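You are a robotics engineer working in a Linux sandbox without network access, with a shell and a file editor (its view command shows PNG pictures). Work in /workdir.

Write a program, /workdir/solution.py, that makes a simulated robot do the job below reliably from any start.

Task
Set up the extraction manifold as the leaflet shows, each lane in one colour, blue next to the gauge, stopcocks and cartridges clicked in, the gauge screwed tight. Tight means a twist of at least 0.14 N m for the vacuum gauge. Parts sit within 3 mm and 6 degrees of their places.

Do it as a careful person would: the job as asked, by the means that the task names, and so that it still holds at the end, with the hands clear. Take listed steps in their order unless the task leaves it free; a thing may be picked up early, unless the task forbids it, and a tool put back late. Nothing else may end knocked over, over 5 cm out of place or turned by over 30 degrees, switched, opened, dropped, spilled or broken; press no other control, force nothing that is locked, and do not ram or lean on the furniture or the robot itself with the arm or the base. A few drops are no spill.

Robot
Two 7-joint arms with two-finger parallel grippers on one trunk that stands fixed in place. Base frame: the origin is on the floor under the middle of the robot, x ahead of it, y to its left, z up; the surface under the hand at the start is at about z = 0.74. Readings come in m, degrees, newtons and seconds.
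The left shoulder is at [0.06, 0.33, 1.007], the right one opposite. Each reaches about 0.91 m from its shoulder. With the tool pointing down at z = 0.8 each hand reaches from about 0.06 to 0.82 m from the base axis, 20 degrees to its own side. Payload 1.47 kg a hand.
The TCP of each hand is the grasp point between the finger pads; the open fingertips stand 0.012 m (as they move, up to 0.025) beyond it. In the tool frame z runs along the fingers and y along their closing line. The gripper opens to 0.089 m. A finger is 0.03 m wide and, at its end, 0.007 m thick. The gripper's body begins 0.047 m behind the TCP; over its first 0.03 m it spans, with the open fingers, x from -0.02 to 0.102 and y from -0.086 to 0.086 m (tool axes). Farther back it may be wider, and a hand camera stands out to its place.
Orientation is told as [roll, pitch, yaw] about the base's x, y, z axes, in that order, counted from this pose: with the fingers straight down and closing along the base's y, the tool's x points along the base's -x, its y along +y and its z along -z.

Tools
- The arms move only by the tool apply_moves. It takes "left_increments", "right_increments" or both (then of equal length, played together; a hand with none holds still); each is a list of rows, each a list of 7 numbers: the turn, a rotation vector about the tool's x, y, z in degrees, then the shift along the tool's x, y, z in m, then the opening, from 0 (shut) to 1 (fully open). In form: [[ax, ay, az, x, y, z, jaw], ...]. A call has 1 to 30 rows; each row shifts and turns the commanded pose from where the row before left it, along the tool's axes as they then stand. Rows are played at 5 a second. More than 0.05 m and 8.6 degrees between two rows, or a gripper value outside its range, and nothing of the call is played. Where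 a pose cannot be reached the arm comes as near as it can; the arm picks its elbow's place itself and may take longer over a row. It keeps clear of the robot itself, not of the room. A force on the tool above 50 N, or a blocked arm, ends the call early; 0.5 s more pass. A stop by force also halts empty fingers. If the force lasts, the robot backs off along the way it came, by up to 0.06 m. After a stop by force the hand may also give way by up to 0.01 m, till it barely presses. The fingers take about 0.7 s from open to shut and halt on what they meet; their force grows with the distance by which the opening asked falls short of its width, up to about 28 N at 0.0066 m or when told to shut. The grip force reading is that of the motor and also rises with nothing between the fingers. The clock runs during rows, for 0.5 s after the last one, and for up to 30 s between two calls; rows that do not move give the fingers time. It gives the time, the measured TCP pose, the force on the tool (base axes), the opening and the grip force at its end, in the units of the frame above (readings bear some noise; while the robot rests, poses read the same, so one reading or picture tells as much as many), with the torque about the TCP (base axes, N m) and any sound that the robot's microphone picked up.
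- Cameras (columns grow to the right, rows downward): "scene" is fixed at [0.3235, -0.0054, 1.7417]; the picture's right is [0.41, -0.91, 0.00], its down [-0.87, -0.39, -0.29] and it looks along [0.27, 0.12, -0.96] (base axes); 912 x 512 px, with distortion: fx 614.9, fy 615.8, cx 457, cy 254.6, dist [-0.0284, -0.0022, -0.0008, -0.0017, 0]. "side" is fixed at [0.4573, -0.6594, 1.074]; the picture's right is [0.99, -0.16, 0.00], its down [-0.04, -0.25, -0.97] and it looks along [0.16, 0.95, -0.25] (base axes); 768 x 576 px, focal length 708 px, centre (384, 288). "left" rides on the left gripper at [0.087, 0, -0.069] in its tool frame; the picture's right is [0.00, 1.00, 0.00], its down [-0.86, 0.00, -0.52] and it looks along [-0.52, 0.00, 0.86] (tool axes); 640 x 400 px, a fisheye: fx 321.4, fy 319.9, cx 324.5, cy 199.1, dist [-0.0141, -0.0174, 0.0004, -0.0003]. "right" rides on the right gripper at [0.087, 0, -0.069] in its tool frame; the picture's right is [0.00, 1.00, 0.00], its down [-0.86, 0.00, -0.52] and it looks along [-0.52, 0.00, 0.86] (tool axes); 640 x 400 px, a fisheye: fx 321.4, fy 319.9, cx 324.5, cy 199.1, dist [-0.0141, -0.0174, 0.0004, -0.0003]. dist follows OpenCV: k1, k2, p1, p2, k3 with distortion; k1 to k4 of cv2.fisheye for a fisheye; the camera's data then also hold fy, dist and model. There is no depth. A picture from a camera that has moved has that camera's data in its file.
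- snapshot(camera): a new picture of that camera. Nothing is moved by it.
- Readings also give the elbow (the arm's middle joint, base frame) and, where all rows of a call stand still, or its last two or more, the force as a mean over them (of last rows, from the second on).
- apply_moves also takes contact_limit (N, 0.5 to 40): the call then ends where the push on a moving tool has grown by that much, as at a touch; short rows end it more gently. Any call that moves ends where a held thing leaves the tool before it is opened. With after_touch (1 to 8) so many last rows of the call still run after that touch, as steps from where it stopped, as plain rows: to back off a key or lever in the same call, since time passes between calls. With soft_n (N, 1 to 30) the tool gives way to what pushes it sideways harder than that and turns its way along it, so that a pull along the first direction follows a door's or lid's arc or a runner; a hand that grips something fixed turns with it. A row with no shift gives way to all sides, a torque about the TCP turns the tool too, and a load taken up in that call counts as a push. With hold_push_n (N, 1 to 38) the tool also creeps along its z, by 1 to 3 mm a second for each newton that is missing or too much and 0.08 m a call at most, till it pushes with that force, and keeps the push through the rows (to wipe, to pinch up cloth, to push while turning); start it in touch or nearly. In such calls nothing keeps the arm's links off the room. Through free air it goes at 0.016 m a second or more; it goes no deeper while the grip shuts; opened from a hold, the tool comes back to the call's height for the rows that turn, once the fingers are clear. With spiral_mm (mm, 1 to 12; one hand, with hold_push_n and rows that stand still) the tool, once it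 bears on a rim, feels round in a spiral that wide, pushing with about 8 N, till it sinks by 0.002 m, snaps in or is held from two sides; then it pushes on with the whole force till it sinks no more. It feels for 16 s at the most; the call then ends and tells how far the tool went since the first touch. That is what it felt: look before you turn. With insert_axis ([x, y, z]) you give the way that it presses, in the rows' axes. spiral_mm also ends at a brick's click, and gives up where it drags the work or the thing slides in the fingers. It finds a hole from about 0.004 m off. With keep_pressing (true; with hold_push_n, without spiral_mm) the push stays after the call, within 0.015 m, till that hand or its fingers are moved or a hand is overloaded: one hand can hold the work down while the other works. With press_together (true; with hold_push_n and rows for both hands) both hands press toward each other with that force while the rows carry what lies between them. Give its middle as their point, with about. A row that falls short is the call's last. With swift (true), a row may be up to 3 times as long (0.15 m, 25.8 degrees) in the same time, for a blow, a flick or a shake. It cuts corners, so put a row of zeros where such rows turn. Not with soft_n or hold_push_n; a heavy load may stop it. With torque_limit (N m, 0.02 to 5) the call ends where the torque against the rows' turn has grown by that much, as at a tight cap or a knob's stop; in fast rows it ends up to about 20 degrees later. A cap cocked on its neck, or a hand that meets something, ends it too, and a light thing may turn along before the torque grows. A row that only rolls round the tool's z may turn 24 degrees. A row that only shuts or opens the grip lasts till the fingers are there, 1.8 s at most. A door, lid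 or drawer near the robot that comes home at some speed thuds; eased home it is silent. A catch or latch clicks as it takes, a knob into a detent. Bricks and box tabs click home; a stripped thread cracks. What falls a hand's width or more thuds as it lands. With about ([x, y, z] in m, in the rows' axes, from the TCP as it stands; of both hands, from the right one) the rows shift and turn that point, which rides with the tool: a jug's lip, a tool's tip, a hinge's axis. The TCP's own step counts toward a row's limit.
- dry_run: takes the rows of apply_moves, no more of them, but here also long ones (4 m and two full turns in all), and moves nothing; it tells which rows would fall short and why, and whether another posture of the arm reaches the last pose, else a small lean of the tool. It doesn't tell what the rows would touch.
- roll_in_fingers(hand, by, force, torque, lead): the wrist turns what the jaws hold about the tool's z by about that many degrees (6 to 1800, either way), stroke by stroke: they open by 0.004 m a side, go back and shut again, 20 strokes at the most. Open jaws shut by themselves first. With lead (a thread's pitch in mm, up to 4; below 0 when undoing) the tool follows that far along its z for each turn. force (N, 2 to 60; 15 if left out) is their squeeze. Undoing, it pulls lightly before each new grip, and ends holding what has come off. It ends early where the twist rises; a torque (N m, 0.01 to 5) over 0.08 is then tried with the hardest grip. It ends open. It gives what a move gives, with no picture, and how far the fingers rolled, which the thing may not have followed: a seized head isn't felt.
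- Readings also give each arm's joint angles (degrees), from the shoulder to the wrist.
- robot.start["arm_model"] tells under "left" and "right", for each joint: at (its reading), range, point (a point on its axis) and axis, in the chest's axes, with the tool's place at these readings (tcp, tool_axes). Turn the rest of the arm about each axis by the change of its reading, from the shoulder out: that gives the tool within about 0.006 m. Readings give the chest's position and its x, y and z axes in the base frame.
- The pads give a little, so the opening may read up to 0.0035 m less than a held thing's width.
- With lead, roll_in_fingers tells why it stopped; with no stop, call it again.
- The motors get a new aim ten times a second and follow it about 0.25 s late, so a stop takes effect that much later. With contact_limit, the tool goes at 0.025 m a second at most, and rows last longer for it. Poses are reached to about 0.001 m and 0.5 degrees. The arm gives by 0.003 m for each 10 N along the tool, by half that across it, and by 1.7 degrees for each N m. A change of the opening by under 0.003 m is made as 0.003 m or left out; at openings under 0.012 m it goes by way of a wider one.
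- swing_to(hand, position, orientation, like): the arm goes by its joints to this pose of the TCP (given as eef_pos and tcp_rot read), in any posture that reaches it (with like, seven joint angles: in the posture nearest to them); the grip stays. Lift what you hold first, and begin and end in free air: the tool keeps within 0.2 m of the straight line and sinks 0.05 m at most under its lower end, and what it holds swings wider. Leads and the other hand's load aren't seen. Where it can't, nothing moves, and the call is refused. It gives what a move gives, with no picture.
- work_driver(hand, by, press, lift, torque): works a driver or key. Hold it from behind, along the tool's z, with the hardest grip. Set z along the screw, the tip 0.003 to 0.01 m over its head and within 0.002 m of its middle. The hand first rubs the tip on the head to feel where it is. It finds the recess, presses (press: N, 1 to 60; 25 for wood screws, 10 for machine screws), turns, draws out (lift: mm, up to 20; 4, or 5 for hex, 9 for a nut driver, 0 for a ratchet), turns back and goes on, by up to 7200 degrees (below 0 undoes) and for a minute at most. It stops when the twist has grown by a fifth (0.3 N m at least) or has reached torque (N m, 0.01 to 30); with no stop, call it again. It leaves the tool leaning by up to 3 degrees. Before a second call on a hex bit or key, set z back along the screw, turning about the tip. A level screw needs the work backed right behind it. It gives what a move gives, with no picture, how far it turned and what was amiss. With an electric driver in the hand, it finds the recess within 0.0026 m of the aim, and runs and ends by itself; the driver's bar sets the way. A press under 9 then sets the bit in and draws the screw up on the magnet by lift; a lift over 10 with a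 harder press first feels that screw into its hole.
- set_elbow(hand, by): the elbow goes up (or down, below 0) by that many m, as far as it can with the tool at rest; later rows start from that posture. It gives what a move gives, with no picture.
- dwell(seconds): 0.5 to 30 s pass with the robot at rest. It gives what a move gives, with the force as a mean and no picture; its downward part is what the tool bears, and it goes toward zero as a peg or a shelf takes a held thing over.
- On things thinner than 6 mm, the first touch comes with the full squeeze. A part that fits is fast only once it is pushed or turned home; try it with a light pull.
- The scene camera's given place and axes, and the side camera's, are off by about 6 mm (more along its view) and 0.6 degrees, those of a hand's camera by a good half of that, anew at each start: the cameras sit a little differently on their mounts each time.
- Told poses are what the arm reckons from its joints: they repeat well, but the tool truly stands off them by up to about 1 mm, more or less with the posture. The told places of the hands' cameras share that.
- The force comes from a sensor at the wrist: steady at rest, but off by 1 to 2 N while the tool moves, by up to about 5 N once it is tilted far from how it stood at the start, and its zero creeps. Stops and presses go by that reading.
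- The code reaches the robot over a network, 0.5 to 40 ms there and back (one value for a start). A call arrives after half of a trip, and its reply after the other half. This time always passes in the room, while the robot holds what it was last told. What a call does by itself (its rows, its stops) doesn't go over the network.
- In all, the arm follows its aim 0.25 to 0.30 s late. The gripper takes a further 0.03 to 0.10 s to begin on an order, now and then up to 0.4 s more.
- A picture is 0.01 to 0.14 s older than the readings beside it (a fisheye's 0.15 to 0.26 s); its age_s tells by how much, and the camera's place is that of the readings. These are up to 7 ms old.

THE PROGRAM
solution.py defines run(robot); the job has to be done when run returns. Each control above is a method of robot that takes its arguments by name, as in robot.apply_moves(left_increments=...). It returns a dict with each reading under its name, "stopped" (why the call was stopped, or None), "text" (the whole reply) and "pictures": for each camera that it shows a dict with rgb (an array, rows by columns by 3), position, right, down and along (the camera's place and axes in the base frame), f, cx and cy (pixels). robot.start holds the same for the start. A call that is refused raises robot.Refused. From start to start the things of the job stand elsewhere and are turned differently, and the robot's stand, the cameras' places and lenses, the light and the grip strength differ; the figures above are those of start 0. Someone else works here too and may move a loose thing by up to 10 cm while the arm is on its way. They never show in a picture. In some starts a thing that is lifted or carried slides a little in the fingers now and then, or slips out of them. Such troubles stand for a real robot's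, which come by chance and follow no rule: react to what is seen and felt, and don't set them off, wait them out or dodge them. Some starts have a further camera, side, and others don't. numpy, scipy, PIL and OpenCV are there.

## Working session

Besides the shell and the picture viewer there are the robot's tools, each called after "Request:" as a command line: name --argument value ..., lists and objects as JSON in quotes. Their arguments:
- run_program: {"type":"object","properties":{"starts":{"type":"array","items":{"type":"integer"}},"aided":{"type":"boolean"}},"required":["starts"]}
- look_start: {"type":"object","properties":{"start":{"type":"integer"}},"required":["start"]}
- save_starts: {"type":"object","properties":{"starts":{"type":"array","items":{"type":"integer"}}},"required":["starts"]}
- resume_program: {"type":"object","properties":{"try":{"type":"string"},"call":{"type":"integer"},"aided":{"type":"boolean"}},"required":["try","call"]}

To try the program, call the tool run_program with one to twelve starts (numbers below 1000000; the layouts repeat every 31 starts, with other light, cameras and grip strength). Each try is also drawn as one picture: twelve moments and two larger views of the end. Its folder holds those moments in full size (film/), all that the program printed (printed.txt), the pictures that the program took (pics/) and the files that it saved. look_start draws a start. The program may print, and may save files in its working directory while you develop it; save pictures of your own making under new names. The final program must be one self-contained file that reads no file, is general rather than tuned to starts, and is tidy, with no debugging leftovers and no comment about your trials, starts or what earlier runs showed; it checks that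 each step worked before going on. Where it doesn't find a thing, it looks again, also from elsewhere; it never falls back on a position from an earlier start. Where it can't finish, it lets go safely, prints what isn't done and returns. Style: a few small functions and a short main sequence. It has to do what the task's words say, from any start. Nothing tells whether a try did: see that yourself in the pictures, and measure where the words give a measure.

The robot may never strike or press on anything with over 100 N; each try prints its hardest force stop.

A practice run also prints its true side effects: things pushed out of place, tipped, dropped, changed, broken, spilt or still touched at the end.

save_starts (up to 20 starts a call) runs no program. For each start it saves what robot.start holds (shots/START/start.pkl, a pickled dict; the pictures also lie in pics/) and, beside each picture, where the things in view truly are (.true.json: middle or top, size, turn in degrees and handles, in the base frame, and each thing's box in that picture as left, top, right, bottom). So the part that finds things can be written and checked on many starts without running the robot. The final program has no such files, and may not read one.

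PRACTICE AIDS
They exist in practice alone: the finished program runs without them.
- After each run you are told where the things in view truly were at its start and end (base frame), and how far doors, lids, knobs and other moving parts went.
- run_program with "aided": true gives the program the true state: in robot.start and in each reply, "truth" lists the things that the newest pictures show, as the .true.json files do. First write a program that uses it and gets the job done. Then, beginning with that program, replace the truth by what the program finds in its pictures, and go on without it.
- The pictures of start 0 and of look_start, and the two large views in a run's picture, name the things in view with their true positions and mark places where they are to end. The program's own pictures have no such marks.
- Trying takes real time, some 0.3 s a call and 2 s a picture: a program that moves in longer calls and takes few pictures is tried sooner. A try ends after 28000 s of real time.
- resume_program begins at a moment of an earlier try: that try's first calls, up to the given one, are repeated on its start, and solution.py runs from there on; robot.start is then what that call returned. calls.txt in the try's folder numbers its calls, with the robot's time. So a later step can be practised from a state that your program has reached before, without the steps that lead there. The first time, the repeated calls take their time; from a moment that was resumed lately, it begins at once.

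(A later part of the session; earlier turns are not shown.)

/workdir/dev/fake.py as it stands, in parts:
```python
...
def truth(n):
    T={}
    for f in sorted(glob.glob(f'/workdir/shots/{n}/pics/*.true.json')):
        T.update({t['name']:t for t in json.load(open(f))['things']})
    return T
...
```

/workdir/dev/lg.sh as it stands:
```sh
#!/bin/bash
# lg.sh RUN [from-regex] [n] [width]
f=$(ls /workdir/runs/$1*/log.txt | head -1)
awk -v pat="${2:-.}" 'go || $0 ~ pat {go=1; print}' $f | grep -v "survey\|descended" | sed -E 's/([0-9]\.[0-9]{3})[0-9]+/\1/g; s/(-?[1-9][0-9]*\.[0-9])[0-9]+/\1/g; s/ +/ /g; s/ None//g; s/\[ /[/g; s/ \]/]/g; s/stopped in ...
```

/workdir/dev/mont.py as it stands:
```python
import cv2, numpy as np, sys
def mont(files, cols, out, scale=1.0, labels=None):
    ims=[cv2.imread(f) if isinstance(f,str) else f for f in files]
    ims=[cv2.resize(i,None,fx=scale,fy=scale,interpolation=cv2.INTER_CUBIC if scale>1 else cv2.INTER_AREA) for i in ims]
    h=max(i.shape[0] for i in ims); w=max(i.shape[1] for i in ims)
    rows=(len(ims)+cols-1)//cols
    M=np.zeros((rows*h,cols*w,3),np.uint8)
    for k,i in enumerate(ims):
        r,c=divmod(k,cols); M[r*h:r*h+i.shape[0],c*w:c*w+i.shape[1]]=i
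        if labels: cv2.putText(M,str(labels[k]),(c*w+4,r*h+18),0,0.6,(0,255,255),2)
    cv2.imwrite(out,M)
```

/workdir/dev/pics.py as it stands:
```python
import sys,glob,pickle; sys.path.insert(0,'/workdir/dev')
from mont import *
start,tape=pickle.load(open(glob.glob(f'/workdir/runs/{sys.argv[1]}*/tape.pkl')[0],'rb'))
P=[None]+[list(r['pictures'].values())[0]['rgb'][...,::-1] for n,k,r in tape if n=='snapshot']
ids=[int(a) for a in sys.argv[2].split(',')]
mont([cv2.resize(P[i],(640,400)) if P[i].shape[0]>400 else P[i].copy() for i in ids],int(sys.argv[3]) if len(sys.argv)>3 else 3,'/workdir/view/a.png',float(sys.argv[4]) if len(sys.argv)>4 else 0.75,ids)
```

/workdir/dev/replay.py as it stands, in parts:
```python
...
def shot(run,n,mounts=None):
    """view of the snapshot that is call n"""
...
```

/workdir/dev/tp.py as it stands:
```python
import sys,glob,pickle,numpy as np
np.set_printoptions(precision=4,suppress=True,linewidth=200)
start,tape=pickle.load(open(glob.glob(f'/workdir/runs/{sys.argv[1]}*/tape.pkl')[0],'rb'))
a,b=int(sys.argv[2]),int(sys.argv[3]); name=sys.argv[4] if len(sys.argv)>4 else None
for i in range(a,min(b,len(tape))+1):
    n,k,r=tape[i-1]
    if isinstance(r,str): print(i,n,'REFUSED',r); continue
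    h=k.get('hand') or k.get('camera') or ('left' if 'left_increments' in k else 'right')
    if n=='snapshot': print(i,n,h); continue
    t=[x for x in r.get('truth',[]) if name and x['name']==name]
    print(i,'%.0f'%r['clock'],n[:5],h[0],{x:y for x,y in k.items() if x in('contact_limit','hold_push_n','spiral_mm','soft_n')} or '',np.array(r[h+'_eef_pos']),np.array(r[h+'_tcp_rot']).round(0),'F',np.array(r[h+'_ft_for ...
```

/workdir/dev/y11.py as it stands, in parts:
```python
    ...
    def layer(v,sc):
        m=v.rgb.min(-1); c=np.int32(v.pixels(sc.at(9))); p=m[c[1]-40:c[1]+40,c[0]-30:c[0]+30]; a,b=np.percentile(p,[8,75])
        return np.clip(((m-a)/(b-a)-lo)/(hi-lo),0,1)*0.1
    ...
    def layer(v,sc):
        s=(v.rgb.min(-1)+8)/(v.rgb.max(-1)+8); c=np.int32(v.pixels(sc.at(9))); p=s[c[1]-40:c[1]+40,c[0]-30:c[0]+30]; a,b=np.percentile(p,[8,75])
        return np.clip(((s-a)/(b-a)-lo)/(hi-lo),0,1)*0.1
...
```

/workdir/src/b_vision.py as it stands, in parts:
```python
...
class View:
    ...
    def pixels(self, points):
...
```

```bash
cd /workdir; python3 dev/tp.py 026_start103 76 79 "blue collection tube"; python3 dev/pics.py 026_start103 17,21,25,38,50,57 3 0.8; dev/lg.sh 026_start103 "#271" 200 130 | grep -v "put down\|lifted\|gripped\|awkward\|make room" | tail -12
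```

```text
76 133 apply r  [ 0.6842 -0.2296  0.8951] [ -0.   0. -30.] F [ 0.5  0.  -0.1] w 0.0155 27.6   ([0.692, -0.235, 0.852], 90.0, 0)
77 135 swing r  [ 0.5925 -0.0754  0.948 ] [  2.  -2. -14.] F [ 0.5 -0.2  0.1] w 0.0155 27.9   ([0.603, -0.078, 0.905], 106.0, 3)
78 136 swing r  [0.4597 0.0237 0.9297] [-0. -1.  1.] F [ 0.4 -0.1  0.1] w 0.0 22.2 stopped (right  ['heard: thud'] ([0.463, 0.084, 0.748], -178.0, 91)
79 138 apply l  [0.3305 0.6596 1.0196] [ -0.   0. 180.] F [0.  0.3 0.2] w 0.0196 0.1   ([0.463, 0.084, 0.748], -178.0, 91)
 691 #339 p70 hover blue tube 25.1 False ((0.502), ([-0.587, -0.09 , 0.]),) [err [1.5 3. 0.] tilt 91]
 691 #339 p70 plan right 25.1 aside 0.028 [1. -0.1 -0.] [-0. 0. -1.]
 721 #353 p72 hover blue tube 25.1 False ((0.496), ([0.084, 0.158, 0.]),) [err [1.7 2. 0.] tilt 91]
 721 #353 p72 plan right 25.1 aside 0.028 [1. -0. -0.] [-0. 0. -1.]
 751 #367 p74 hover blue tube 25.1 False ((0.500), ([0.364, -0.284, 0.]),) [err [2.3 2.1 0.] tilt 91]
 751 #367 p74 plan right 25.1 aside 0.028 [1. -0.1 -0.] [-0. 0. -1.]
 769 #375 p74 TROUBLE there is no good grip for blue tube
 785 #384 p76 inspect blue tube 0.529 0.095 0.932 0.141 [1.8 1.1 0.] [err [-184.6 -47. 40.] tilt 91]
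 798 #390 p78 hover blue tube 26.0 False ((0.504), ([-0.227, -0.629, 0.]),) [err [52.2 0.1 0.] tilt 91]
 798 #390 p78 plan right 26.0 aside 0.028 [1. -0. -0.] [-0. 0. -1.]
 806 #393 p78 TROUBLE fingers missed blue tube
 814 #398 p78 END cpu 234.0
```

View /workdir/view/a.png

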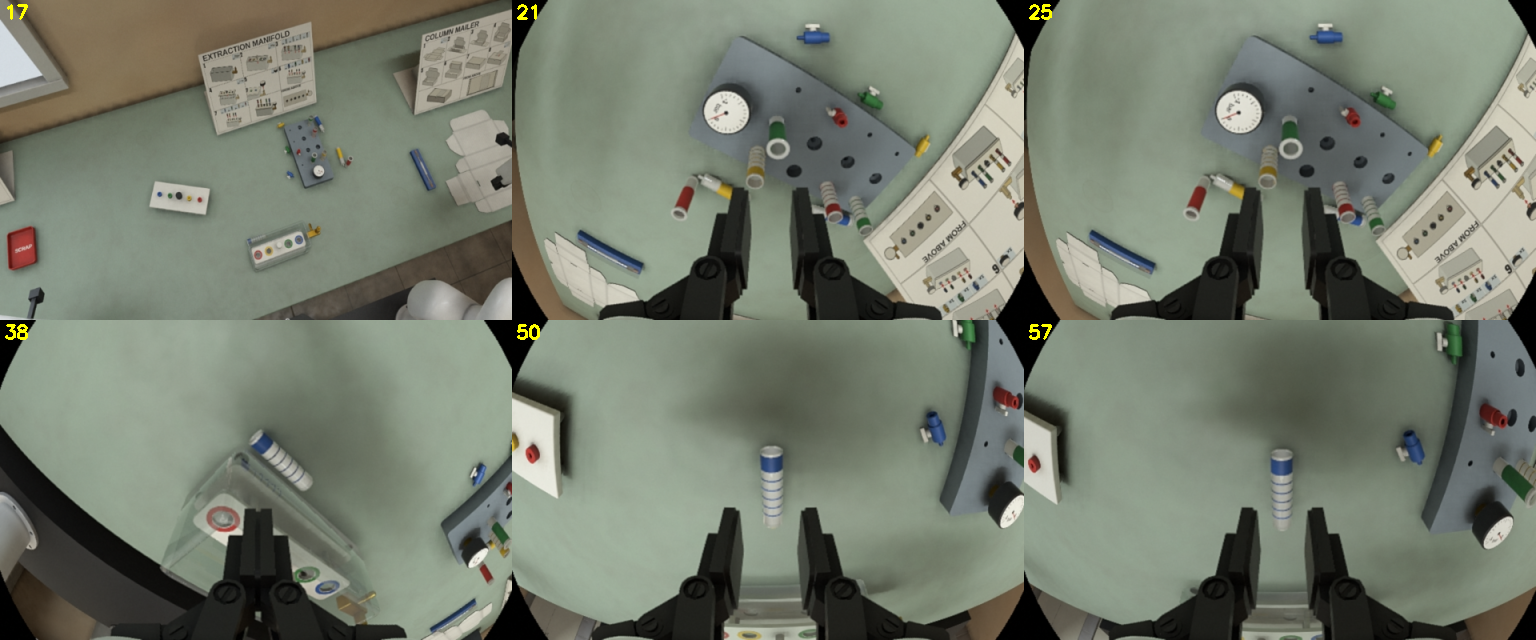

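```bash
cd /workdir/dev; cat > y14.py <<'E'
from replay import *
rows=[]
for n in (155,209,257):
    v=shot('026_start103',n); t=v.truth['blue collection tube']; c=np.int32(v.pixels(np.array(t['centre'])))
    sl=np.s_[max(c[1]-70,0):max(c[1]-70,0)+140,c[0]-55:c[0]+55]; rgb=v.rgb; top=rgb.max(-1)
    white=((rgb[...,0]+rgb[...,2])/2-rgb[...,1])/(top+20)
    g=lambda a:np.repeat(np.clip(a,0,255)[...,None],3,2)
    ims=[np.clip(rgb[...,::-1],0,255),g((v.layer('tone')-16.6)*100+128),g(white*1500+60),g(v.layer('blue')*255)]
    rows.append(np.hstack([cv2.resize(np.uint8(i[sl]),None,fx=2.4,fy=2.4,interpolation=cv2.INTER_CUBIC) for i in ims]))
cv2.imwrite('/workdir/view/a.png',np.vstack(rows[:2]))
E
python3 y14.py
```

```text
(no output)
```

View /workdir/view/a.png

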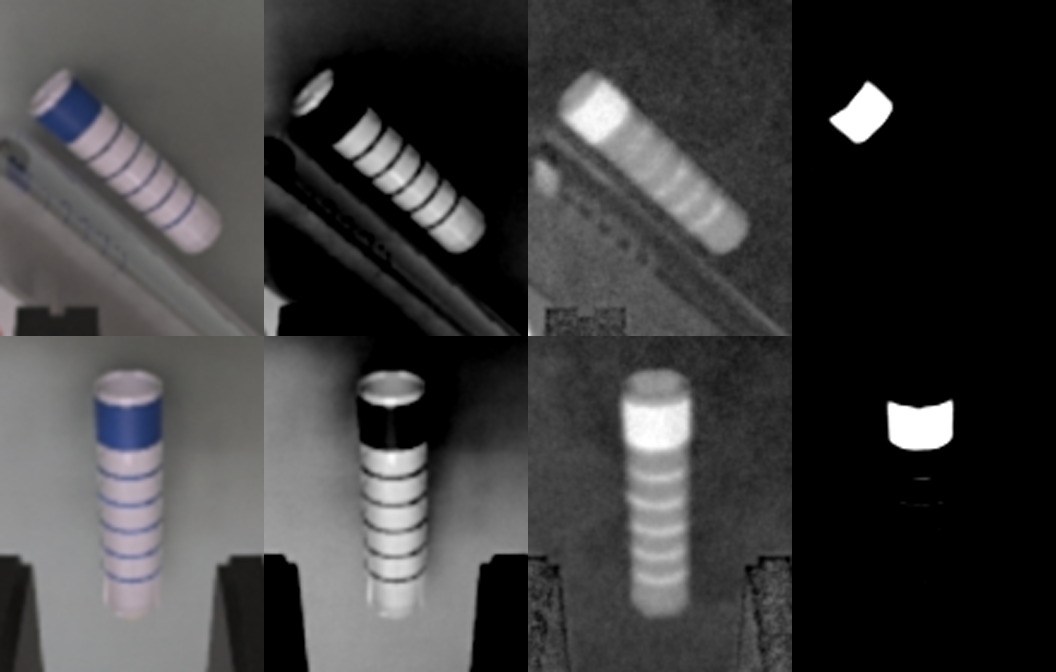

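```bash
cd /workdir; dev/lg.sh 026_start67 "===== the lid" 6 170; dev/lg.sh 026_start64 . 400 170 | grep -B7 -A3 TROUBLE;  dev/lg.sh 026_start68 "===== the green cartridge" 24 170; ls runs/026_start67/pics | grep scene | grep png | tail -3
```

```text
 245 #151 p27 ===== lid
 253 #156 p28 hover lid 1.0 False
 255 #158 p29 TROUBLE tank or tray is not to be seen
 259 #161 p30 TROUBLE tank or tray is not to be seen
 262 #164 p31 TROUBLE tank or tray is not to be seen
 266 #167 p32 TROUBLE tank or tray is not to be seen
 399 #193 p32 text: ['fingers rolled: 341.0', 'strokes: 5', 'stopped: twist at wrist rose to torque asked for']
 399 #193 p32 roll twist at wrist rose to torque asked for [0.383 -0.081 0.885]
 403 #197 p33 inspect gauge 0.542 0.089 0 0 [0.266 0.966 0.] [err [0.1 0.6 2.]]
 403 #197 p33 FITTED gauge [err [0.1 0.6 2.]]
 403 #197 p33 ===== green stopcock
 403 #197 p33 awkward green stopcock 39.7 [err [-0.4 -0.3 0.9]]
 412 #202 p34 make room green stopcock 34.6 15.8 (([0. , -0.02, 0.]),) 16 [err [-1. -2.2 0.9]]
 412 #202 p34 TROUBLE left arm finds no free way
 442 #212 p36 inspect green stopcock 0.482 0.007 1.0 0.012 [0.543 0.846 0.] [err [-315.2 -12.4 122.] yaw -160.4]
 442 #212 p36 awkward green stopcock 39.7 [err [-0.1 -7.2 1.5]]
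 453 #218 p37 make room green stopcock 33.8 14.9 (([0. , -0.02, 0.]),) 16 [err [-2. -1.7 0.9]]
 453 #218 p37 TROUBLE left arm finds no free way
 483 #228 p39 inspect green stopcock 0.461 0.007 1.0 0.011 [1.1 0.8 0.] [err [-314.6 -12.4 122.] yaw -160.4]
 483 #228 p39 awkward green stopcock 35.1 [err [-0.1 -7.4 1.5]]
 486 #231 p40 make room green stopcock 37.0 22.6 (([-0. , -0.02, 0.]),) 16 [err [-0.4 0.2 0.9]]
 852 #461 p67 ===== green cartridge
 855 #464 p68 hover green cartridge 0.695 False ((0.778), ([0.585, -0.039, 0.]),) [err [0.2 0.2 0.]]
 855 #464 p68 plan right 0.219 direct 0.031 [1. 0.3 -0.] [-0. -0. -1.]
 860 #467 p68 gripped green cartridge 0.018 0.019 0.031
 862 #468 p68 lifted 0.018 [err [1. 0. 0.]]
 866 #473 p69 measure cartridge 3 3 3 [-0.428 -0.175 -0.601] [err [0.8 -0.7 -0.6] yaw -0.1]
 873 #477 p69 lower [-0.028 0.441 5.1] TOUCH [-0.1 0.8 1.4] [err [0.1 -0.1 -0.4] tilt 1]
 875 #478 p69 lower [1.9 0.141 2.2] TOUCH [-0.5 -0.1 1.5] [err [1. -0.3 -0.3] tilt 2]
 878 #479 p69 press [0.409 -0.009 0.955] [-1. 0.4 11.1] heard: snap
 884 #484 p70 inspect green cartridge 0.389 0.069 0.195 0.017 [2.8 2.0 0.] [err [2.8 1.3 1.5] tilt 2]
 884 #484 p70 TROUBLE green cartridge is not in its place
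 898 #493 p72 inspect green cartridge 0.552 0.098 0.150 0.013 [0.598 1.1 0.] [err [-0. 0.4 1.5] tilt 2]
 908 #498 p72 press [0.408 -0.008 0.955] [-1.4 -0.6 16.5] heard: snap
 914 #503 p73 inspect green cartridge 0.576 0.103 0.159 0.014 [0.236 0.024 0.] [err [0.2 0.4 1.5] tilt 3]
 914 #503 p73 FITTED green cartridge [err [0.2 0.4 1.5] tilt 3]
 914 #503 p73 ===== yellow cartridge
 917 #506 p74 hover yellow cartridge 0.668 False ((0.916), ([1.4, 1.3, 0.]),) [err [-0. 0.1 0.]]
 917 #506 p74 plan right 0.259 direct 0.031 [-1. 0.3 -0.] [0. -0. -1.]
 923 #509 p74 gripped yellow cartridge 0.018 0.019 0.031
 925 #510 p74 lifted 0.018 [err [0.6 1.3 -0.3] tilt 1]
 929 #513 p75 measure cartridge 2 2 2 [1.7 -1.9 -0.102] [err [-0.9 -1.3 -0.1] yaw -0.8]
 935 #518 p75 lower [0.441 -0.327 4.7] TOUCH [0. 0.2 1.5] [err [-0.6 -0.4 -0.8] tilt 1]
 937 #519 p75 lower [0.641 0.773 1.8] TOUCH [-0.1 0.3 0.9] [err [-0.2 0.5 -0.7]]
 940 #520 p75 press [0.405 0.06 0.954] [-0.2 0. 11.5] heard: snap
199_scene.png
202_scene.png
205_scene.png
```

```bash
cd /workdir && wc -l src/*.py && cat src/a_models.py src/b_vision.py
```

```text
  171 src/a_models.py
  173 src/b_vision.py
  131 src/c_find.py
  154 src/d_arm.py
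  180 src/e_plan.py
  230 src/f_bench.py
  501 src/g_task.py
 1540 total
"""Sets up the extraction manifold: rack, tubes, lid, gauge, stopcocks and cartridges.

Poses are 4 x 4 matrices in the base frame. Each thing is described as a few convex solids. It is found by drawing
those solids as a camera would see them and matching the drawing with the picture. The same solids make up a relief
of the bench, against which grasps and ways are checked.
"""
import copy
import functools
import itertools
from collections import namedtuple
from dataclasses import dataclass, replace

import cv2
import numpy as np
from numpy.linalg import inv, norm
from scipy.optimize import least_squares
from scipy.spatial.transform import Rotation

MM = 0.001
TABLE, TRAY_TOP = 0.74, 0.762
CORNER = np.array([0.15, -0.6])  # the near right corner of the part of the bench that is looked at
LANES = {'blue': 73, 'green': 35, 'yellow': -35, 'red': -73}  # mm along the tank, toward the gauge
HUES = {'blue': (225, 0.53), 'green': (126, 0.35), 'yellow': (41, 0.63), 'red': (0, 0.57)}  # hue, saturation
HANDLES = -90  # where the stopcocks' handles are to point, in the tank's frame
TONES = {'light': 1, 'pale': 0.3, 'none': 0, 'dark': -1}
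SHADES = {'body': -0.06, 'flank': 0.02, 'lit': 0.15}  # of a stopcock and its white handle

# In mm. Of all kinds: the height of the top, the width in the grip, the height of the seat over the bench, and how
# far above its seat the thing meets the rim. Of the small parts also: the middle of the colour, where the part is
# held when it lies, and its height in the tray.
Kind = namedtuple('Kind', 'top width seat entry band waist stowed', defaults=(0, 0, 0))
KINDS = {
    'rack': Kind(76, 18, 10, 85),
    'tube': Kind(68, 16, 14, 36, 59, 56, 6),
    'lid': Kind(56, 22, 80, 15),
    'gauge': Kind(36, 42, 102, 7),
    'stopcock': Kind(24, 13, 118.5, 7, 10, 17.5, 22),
    'cartridge': Kind(64, 15, 142.5, 8, 41, 32, 12),
}
PARTS = ('tube', 'stopcock', 'cartridge')


class Trouble(Exception):
    """Something did not go as planned."""


# ---------------------------------------------------------------- geometry

def pose(position=(0, 0, 0), axes=np.eye(3)):
    T = np.zeros((*np.broadcast_shapes(np.shape(position)[:-1], np.shape(axes)[:-2]), 4, 4))
    T[..., :3, :3], T[..., :3, 3], T[..., 3, 3] = axes, position, 1
    return T


def shift(x=0, y=0, z=0):
    """A shift in mm."""
    return pose(np.stack(np.broadcast_arrays(x, y, z), -1) * MM)


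def rotation(axis, degrees):
    i, j = {'x': (1, 2), 'y': (2, 0), 'z': (0, 1)}[axis]
    R = np.tile(np.eye(3), (*np.shape(degrees), 1, 1))
    R[..., i, i] = R[..., j, j] = np.cos(np.radians(degrees))
    R[..., j, i] = np.sin(np.radians(degrees))
    R[..., i, j] = -R[..., j, i]
    return R


def turn(axis, degrees):
    return pose(axes=rotation(axis, degrees))


def flat(x, y, z, yaw):
    return pose([x, y, z], rotation('z', yaw))


def carry(T, points):
    return np.asarray(points) @ T[:3, :3].T + T[:3, 3]


def bearing(v):
    return np.degrees(np.arctan2(v[..., 1], v[..., 0]))


def wrap(degrees):
    return (degrees + 180) % 360 - 180


def apart(p, q):
    """The distance between two points, seen from above."""
    return norm(np.asarray(p)[..., :2] - np.asarray(q)[..., :2], axis=-1)


# ---------------------------------------------------------------- shapes (mm)

def rod(paint, z0, z1, radius, x=0, y=0):
    a = np.linspace(0, 2 * np.pi, 24, endpoint=False)
    return paint, MM * np.array([[x + radius * np.cos(t), y + radius * np.sin(t), z] for z in (z0, z1) for t in a])


def box(paint, xs, ys, zs):
    return paint, MM * np.array(list(itertools.product(xs, ys, zs)))


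def moved(T, solids):
    return [(paint, carry(T, points)) for paint, points in solids]


def ring(colour):
    return [rod(colour, 38.6, 38.8, 13.4, LANES[colour]), rod('none', 38.8, 39, 9.6, LANES[colour])]


def port(colour):
    return [rod(colour, 30.5, 38, 7.5, LANES[colour])]


HANDLE = [box('light', (6.4, 10), (-3, 3), (6, 12)), box('light', (10, 13.2), (-1.6, 1.6), (2.5, 15.5))]
BRASS = [box('yellow', (99, 147), (-8, 8), (48, 68)), box('yellow', (121.3, 127.7), (9, 33), (54, 59)),
         rod('yellow', 68, 101, 7, 137), rod('yellow', 101, 111, 3.5, 137)]
FEET = [rod('dark', 1, 1.5, 6.5, x, y) for x in (-87, 87) for y in (-30.5, 30.5)]
WALLS = [box(None, (-99, 99), (s * 35, s * 42), (0, 95)) for s in (-1, 1)]
WALLS += [box(None, (s * 92, s * 99), (-42, 42), (0, 95)) for s in (-1, 1)]


@functools.cache
def shape(kind, colour=None):
    """The solids of a thing, with z up as it is fitted and x toward the gauge. Those without paint aren't drawn."""
    if kind == 'stopcock':
        return [rod(colour, -7, 0, 2), rod(colour, 0, 16, 6.5), rod(colour, 16, 24, 5.2)]
    if kind == 'cartridge':
        return [rod('light', -6, 0, 2), rod('light', 0, 22.5, 7.5), rod(colour, 22.5, 59.5, 7.5),
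                rod('light', 59.5, 62.5, 7.5), rod('light', 62.5, 64, 9.5), rod('none', 64, 64.1, 6.3)]
    if kind == 'tube':
        return [rod('pale', 2, 52, 8), rod(colour, 52, 66, 8), rod('light', 66, 68, 8), rod('pale', 68, 68.1, 6.7)]
    if kind == 'gauge':
        return [rod(None, 0, 12, 8), rod('dark', 12, 35.8, 21), rod('light', 35.8, 36, 19.5)]
    if kind == 'rack':
        return [box(None, (-91.5, 91.5), (-33.5, 33.5), (0, 4)), box('light', (-91.5, 91.5), (-23, 23), (36.5, 38.5)),
                *sum(map(ring, LANES), []), rod(None, 40, 76, 9)]
    if kind == 'lid':
        return [box(None, (-102, 102), (-44, 44), (0, 30)), *sum(map(port, LANES), []), rod('dark', 36, 56, 11)]
    if kind == 'tank':
        return BRASS + FEET + WALLS
    return [box('slate', (-116.5, 116.5), (-56.5, 56.5), (0, 22))]


@dataclass(eq=False)
class Thing:
    kind: str
    colour: str = None
    pose: np.ndarray = None
    score: float = 0  # how well it matched the picture
    twist: float = None  # where a stopcock's handle points, about its own z

    def __str__(self):
        return f'the {self.colour} {self.kind}' if self.colour else f'the {self.kind}'

    @property
    def solids(self):
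        return shape(self.kind, self.colour) + ([] if self.twist is None else moved(turn('z', self.twist), HANDLE))

    @property
    def lying(self):
        return abs(self.pose[2, 2]) < 0.5

    @property
    def middle(self):
        return self.at(KINDS[self.kind].band if self.kind in PARTS else 30)

    def at(self, height):
        return carry(self.pose, [0, 0, height * MM])


# ---------------------------------------------------------------- seeing

Match = namedtuple('Match', 'score pose weight')  # how well a drawing fits (up to 1), where, and how much it explains


class View:
    """One picture and the pose of its camera (x to the right, y down, z along the view)."""

    def __init__(self, picture, camera):
        self.picture, self.camera, self.eye, self.layers, self.patches = picture, camera, camera[:3, 3], {}, {}
        rgb = picture['rgb'].astype(np.float32)
        bench = cv2.remap(rgb, self.grid((0.3, -0.45), (50, 90), TABLE, 0.01), None, cv2.INTER_NEAREST)
        lit = bench[bench.min(-1) > 45]
        tint = np.median(lit, 0) if len(lit) else 140
        self.rgb = cv2.GaussianBlur(rgb * 140 / tint, (0, 0), 0.6)  # the bench comes out a neutral grey

    def pixels(self, points):
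        pic, k = self.picture, self.picture['dist']
        x, y, z = np.moveaxis((points - self.eye) @ self.camera[:3, :3], -1, 0)
        if pic['model'] == 'fisheye':
            r = np.hypot(x, y) + 1e-9
            t = np.arctan2(r, z)
            gain = t * np.polyval([*k[3::-1], 1], np.minimum(t, 1.3) ** 2) / r
            u, v = x * gain, y * gain
        else:
            x, y = x / z, y / z
            rr = x * x + y * y
            gain = np.polyval([k[4], k[1], k[0], 1], rr)
            u = x * gain + 2 * k[2] * x * y + k[3] * (rr + 2 * x * x)
            v = y * gain + 2 * k[3] * x * y + k[2] * (rr + 2 * y * y)
        return np.stack([pic['f'] * u + pic['cx'], pic['fy'] * v + pic['cy']], -1)

    def shows(self, points):
        where = self.pixels(points)
        return np.all((where > 5) & (where < np.subtract(self.rgb.shape[1::-1], 5)))

    def onto(self, points, z):
        """Where the rays through these points meet the level z."""
        ray = np.asarray(points) - self.eye
        return self.eye + ray * (z - self.eye[2]) / np.minimum(ray[..., 2:], -0.01)

    def layer(self, name):
        """How much each pixel looks like a paint, from 0 to 1; 'tone' and 'shade' are its brightness."""
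        if name not in self.layers:
            top = self.rgb.max(-1)
            if name == 'tone':
                layer = np.log(self.rgb.mean(-1) + 8) / 0.3
            elif name == 'shade':
                layer = np.log(self.rgb.min(-1) + 8) / 10
            elif name == 'slate':
                blue = cv2.GaussianBlur(self.rgb @ np.float32([-0.7, -0.3, 1]) / (top + 20), (0, 0), 1)
                layer = np.clip((blue - 0.025) / 0.035, 0, 1) * (top > 30)
            elif name == 'paper':
                layer = cv2.GaussianBlur(self.rgb @ np.float32([1, -1, 0]) / (top + 20), (0, 0), 2) > 0.07
            else:
                hue, strength = HUES[name]
                off = np.abs(wrap(cv2.cvtColor(self.rgb, cv2.COLOR_RGB2HSV)[..., 0] - hue))
                saturation = (top - self.rgb.min(-1)) / (top + 20) / strength
                layer = np.clip((saturation - 0.3) / 0.35, 0, 1) * np.clip(((40 if name == 'green' else 22) - off) / 8, 0, 1)
            self.layers[name] = layer.astype(np.float32)
        return self.layers[name]

    def erase(self, name, solids):
        """Takes solids that are accounted for out of a layer."""
        for _, points in solids:
            outline = cv2.convexHull(np.int32(self.pixels(points)))
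            cv2.fillConvexPoly(self.layer(name), outline, 0)
            cv2.polylines(self.layer(name), [outline], True, 0, 3)
        self.patches.pop(name, None)

    def grid(self, corner, size, z, step):
        """The pixels of a grid on the level z, whose columns run along x and rows along y."""
        x, y = np.meshgrid(corner[0] + step * np.arange(size[0]), corner[1] + step * np.arange(size[1]))
        return self.pixels(np.stack([x, y, np.full_like(x, z)], -1)).astype(np.float32)

    def from_above(self, names, *grid):
        where = self.grid(*grid)
        return [cv2.remap(self.layer(name), where, None, cv2.INTER_LINEAR) for name in names]

    def bench(self):
        return self.grid(CORNER, (560, 840), TRAY_TOP, 1.5 * MM)

    def spots(self, colour, z, least=20, most=1700):
        """The middles of the patches of a colour (of so many mm²), taken to lie on the level z."""
        if colour not in self.patches:
            mask = cv2.remap(self.layer(colour), self.bench, None, cv2.INTER_LINEAR) > 0.3
            _, _, stats, middles = cv2.connectedComponentsWithStats(mask.astype(np.uint8))
            self.patches[colour] = sorted(zip(1.5 ** 2 * stats[1:, 4], map(tuple, CORNER + 1.5 * MM * middles[1:])))
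        return [self.onto([*m, TRAY_TOP], z) for area, m in self.patches[colour][::-1] if least < area < most]


def edges(image):
    return np.tanh((cv2.GaussianBlur(image, (0, 0), 1) - cv2.GaussianBlur(image, (0, 0), 4)) / 0.15)


def summit(values):
    """Where a parabola through three values has its top, counted from the middle one."""
    a, b, c = values
    return np.clip(0.5 * (a - c) / min(a - 2 * b + c, -1e-9), -1, 1)


def match(view, solids, T, reach, step, floor=0.0):
    """Slides a drawing of the solids, cut off at the floor, over the picture to where it fits best."""
    placed = [(paint, np.maximum(points, [-9, -9, floor])) for paint, points in moved(T, solids) if paint]
    placed.sort(key=lambda solid: -norm(solid[1].mean(0) - view.eye))
    z = np.mean([points[:, 2].mean() for _, points in placed])
    outlines = [(paint, view.onto(points, z)[:, :2]) for paint, points in placed]
    extent = np.vstack([outline for _, outline in outlines])
    corner = extent.min(0) - 8 * step
    size = np.minimum(np.ptp(extent, axis=0) / step + 17, 600).astype(int)
    names = sorted({'tone' if paint in TONES else 'shade' if paint in SHADES else paint for paint, _ in placed})
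    pad = int(reach / step) + 1
    fit, full = 0, 1e-9
    for name, patch in zip(names, view.from_above(names, corner - pad * step, size + 2 * pad, z, step)):
        drawing = np.zeros(size[::-1], np.float32)
        for paint, outline in outlines:
            value = {'tone': TONES, 'shade': SHADES}.get(name, {name: 1}).get(paint, 0)
            cv2.fillConvexPoly(drawing, cv2.convexHull(np.int32((outline - corner) / step * 16)), value, cv2.LINE_8, 4)
        drawing, weight = edges(drawing), 0.4 if name == 'tone' else 1
        fit = fit + weight * cv2.matchTemplate(edges(patch), drawing, cv2.TM_CCORR)
        full += weight * np.sum(drawing ** 2)
    row, col = np.add(np.unravel_index(fit[1:-1, 1:-1].argmax(), (2 * pad - 1,) * 2), 1)
    slide = np.array([col + summit(fit[row, col - 1:col + 2]), row + summit(fit[row - 1:row + 2, col])]) - pad
    weight = fit[row, col] / np.sqrt(full) * step / (view.eye[2] - z)
    return Match(fit[row, col] / full, pose([*slide * step, 0]) @ T, weight)


def best(matches):
    return max(matches, key=lambda m: m.score, default=Match(0, None, 0))


def swivel(view, solids, T, degrees, step, floor=0.0):
    """Improves a pose by turning it about the vertical, in steps that are halved from the given one."""
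    found = match(view, solids, T, 5 * step, step, floor)
    for angle in degrees / np.array([1, 2, 4, 8]):
        middle = pose(carry(found.pose, np.vstack([points for _, points in solids]).mean(0)))
        tries = middle @ turn('z', [-angle, angle]) @ inv(middle) @ found.pose
        found = best([found] + [match(view, solids, T, 3 * step, step, floor) for T in tries])
    return found


def sightings(view, marks, T, reach):
    """For each mark that is clearly seen: its middle on the thing, and its ray in the camera's frame."""
    seen = []
    for mark in marks:
        rough = match(view, mark, T, reach, 0.7 * MM)
        found = match(view, mark, rough.pose, 1.5 * MM, 0.4 * MM)
        middle = np.mean([points.mean(0) for _, points in mark], 0)
        if max(rough.score, found.score) > (0.3 if mark[0][0] == 'dark' else 0.4) and view.shows(carry(found.pose, middle)):
            ray = carry(inv(view.camera) @ found.pose, middle)
            seen.append((view, middle, ray / norm(ray)))
    return seen


def adjust(seen, T, height_doubt=0.5 * MM, mount_doubt=1e-4):
    """Fits a level thing's pose, and a correction of the camera's mount, to sightings of its marks.

    Returns both, and how many sightings agree with them."""
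    def unpack(x):
        return (shift(*x[:3]) @ T @ turn('z', x[3]),
                pose(x[4:7] * MM, Rotation.from_rotvec(x[7:], degrees=True).as_matrix()))

    def misses(x):
        thing, mount = unpack(x)
        points = [carry(inv(view.camera @ mount) @ thing, middle) for view, middle, _ in seen]
        return np.reshape([p / norm(p) - ray for p, (_, _, ray) in zip(points, seen)], (-1, 3)) / 0.002

    doubts = np.array([30, 30, height_doubt / MM, 10, *np.multiply([3, 3, 5, 0.4, 0.4, 0.4], mount_doubt)])
    x = least_squares(lambda x: np.r_[misses(x * doubts).ravel(), x], np.zeros(10), loss='soft_l1').x * doubts
    return *unpack(x), int(np.sum(norm(misses(x), axis=-1) < 6))
```

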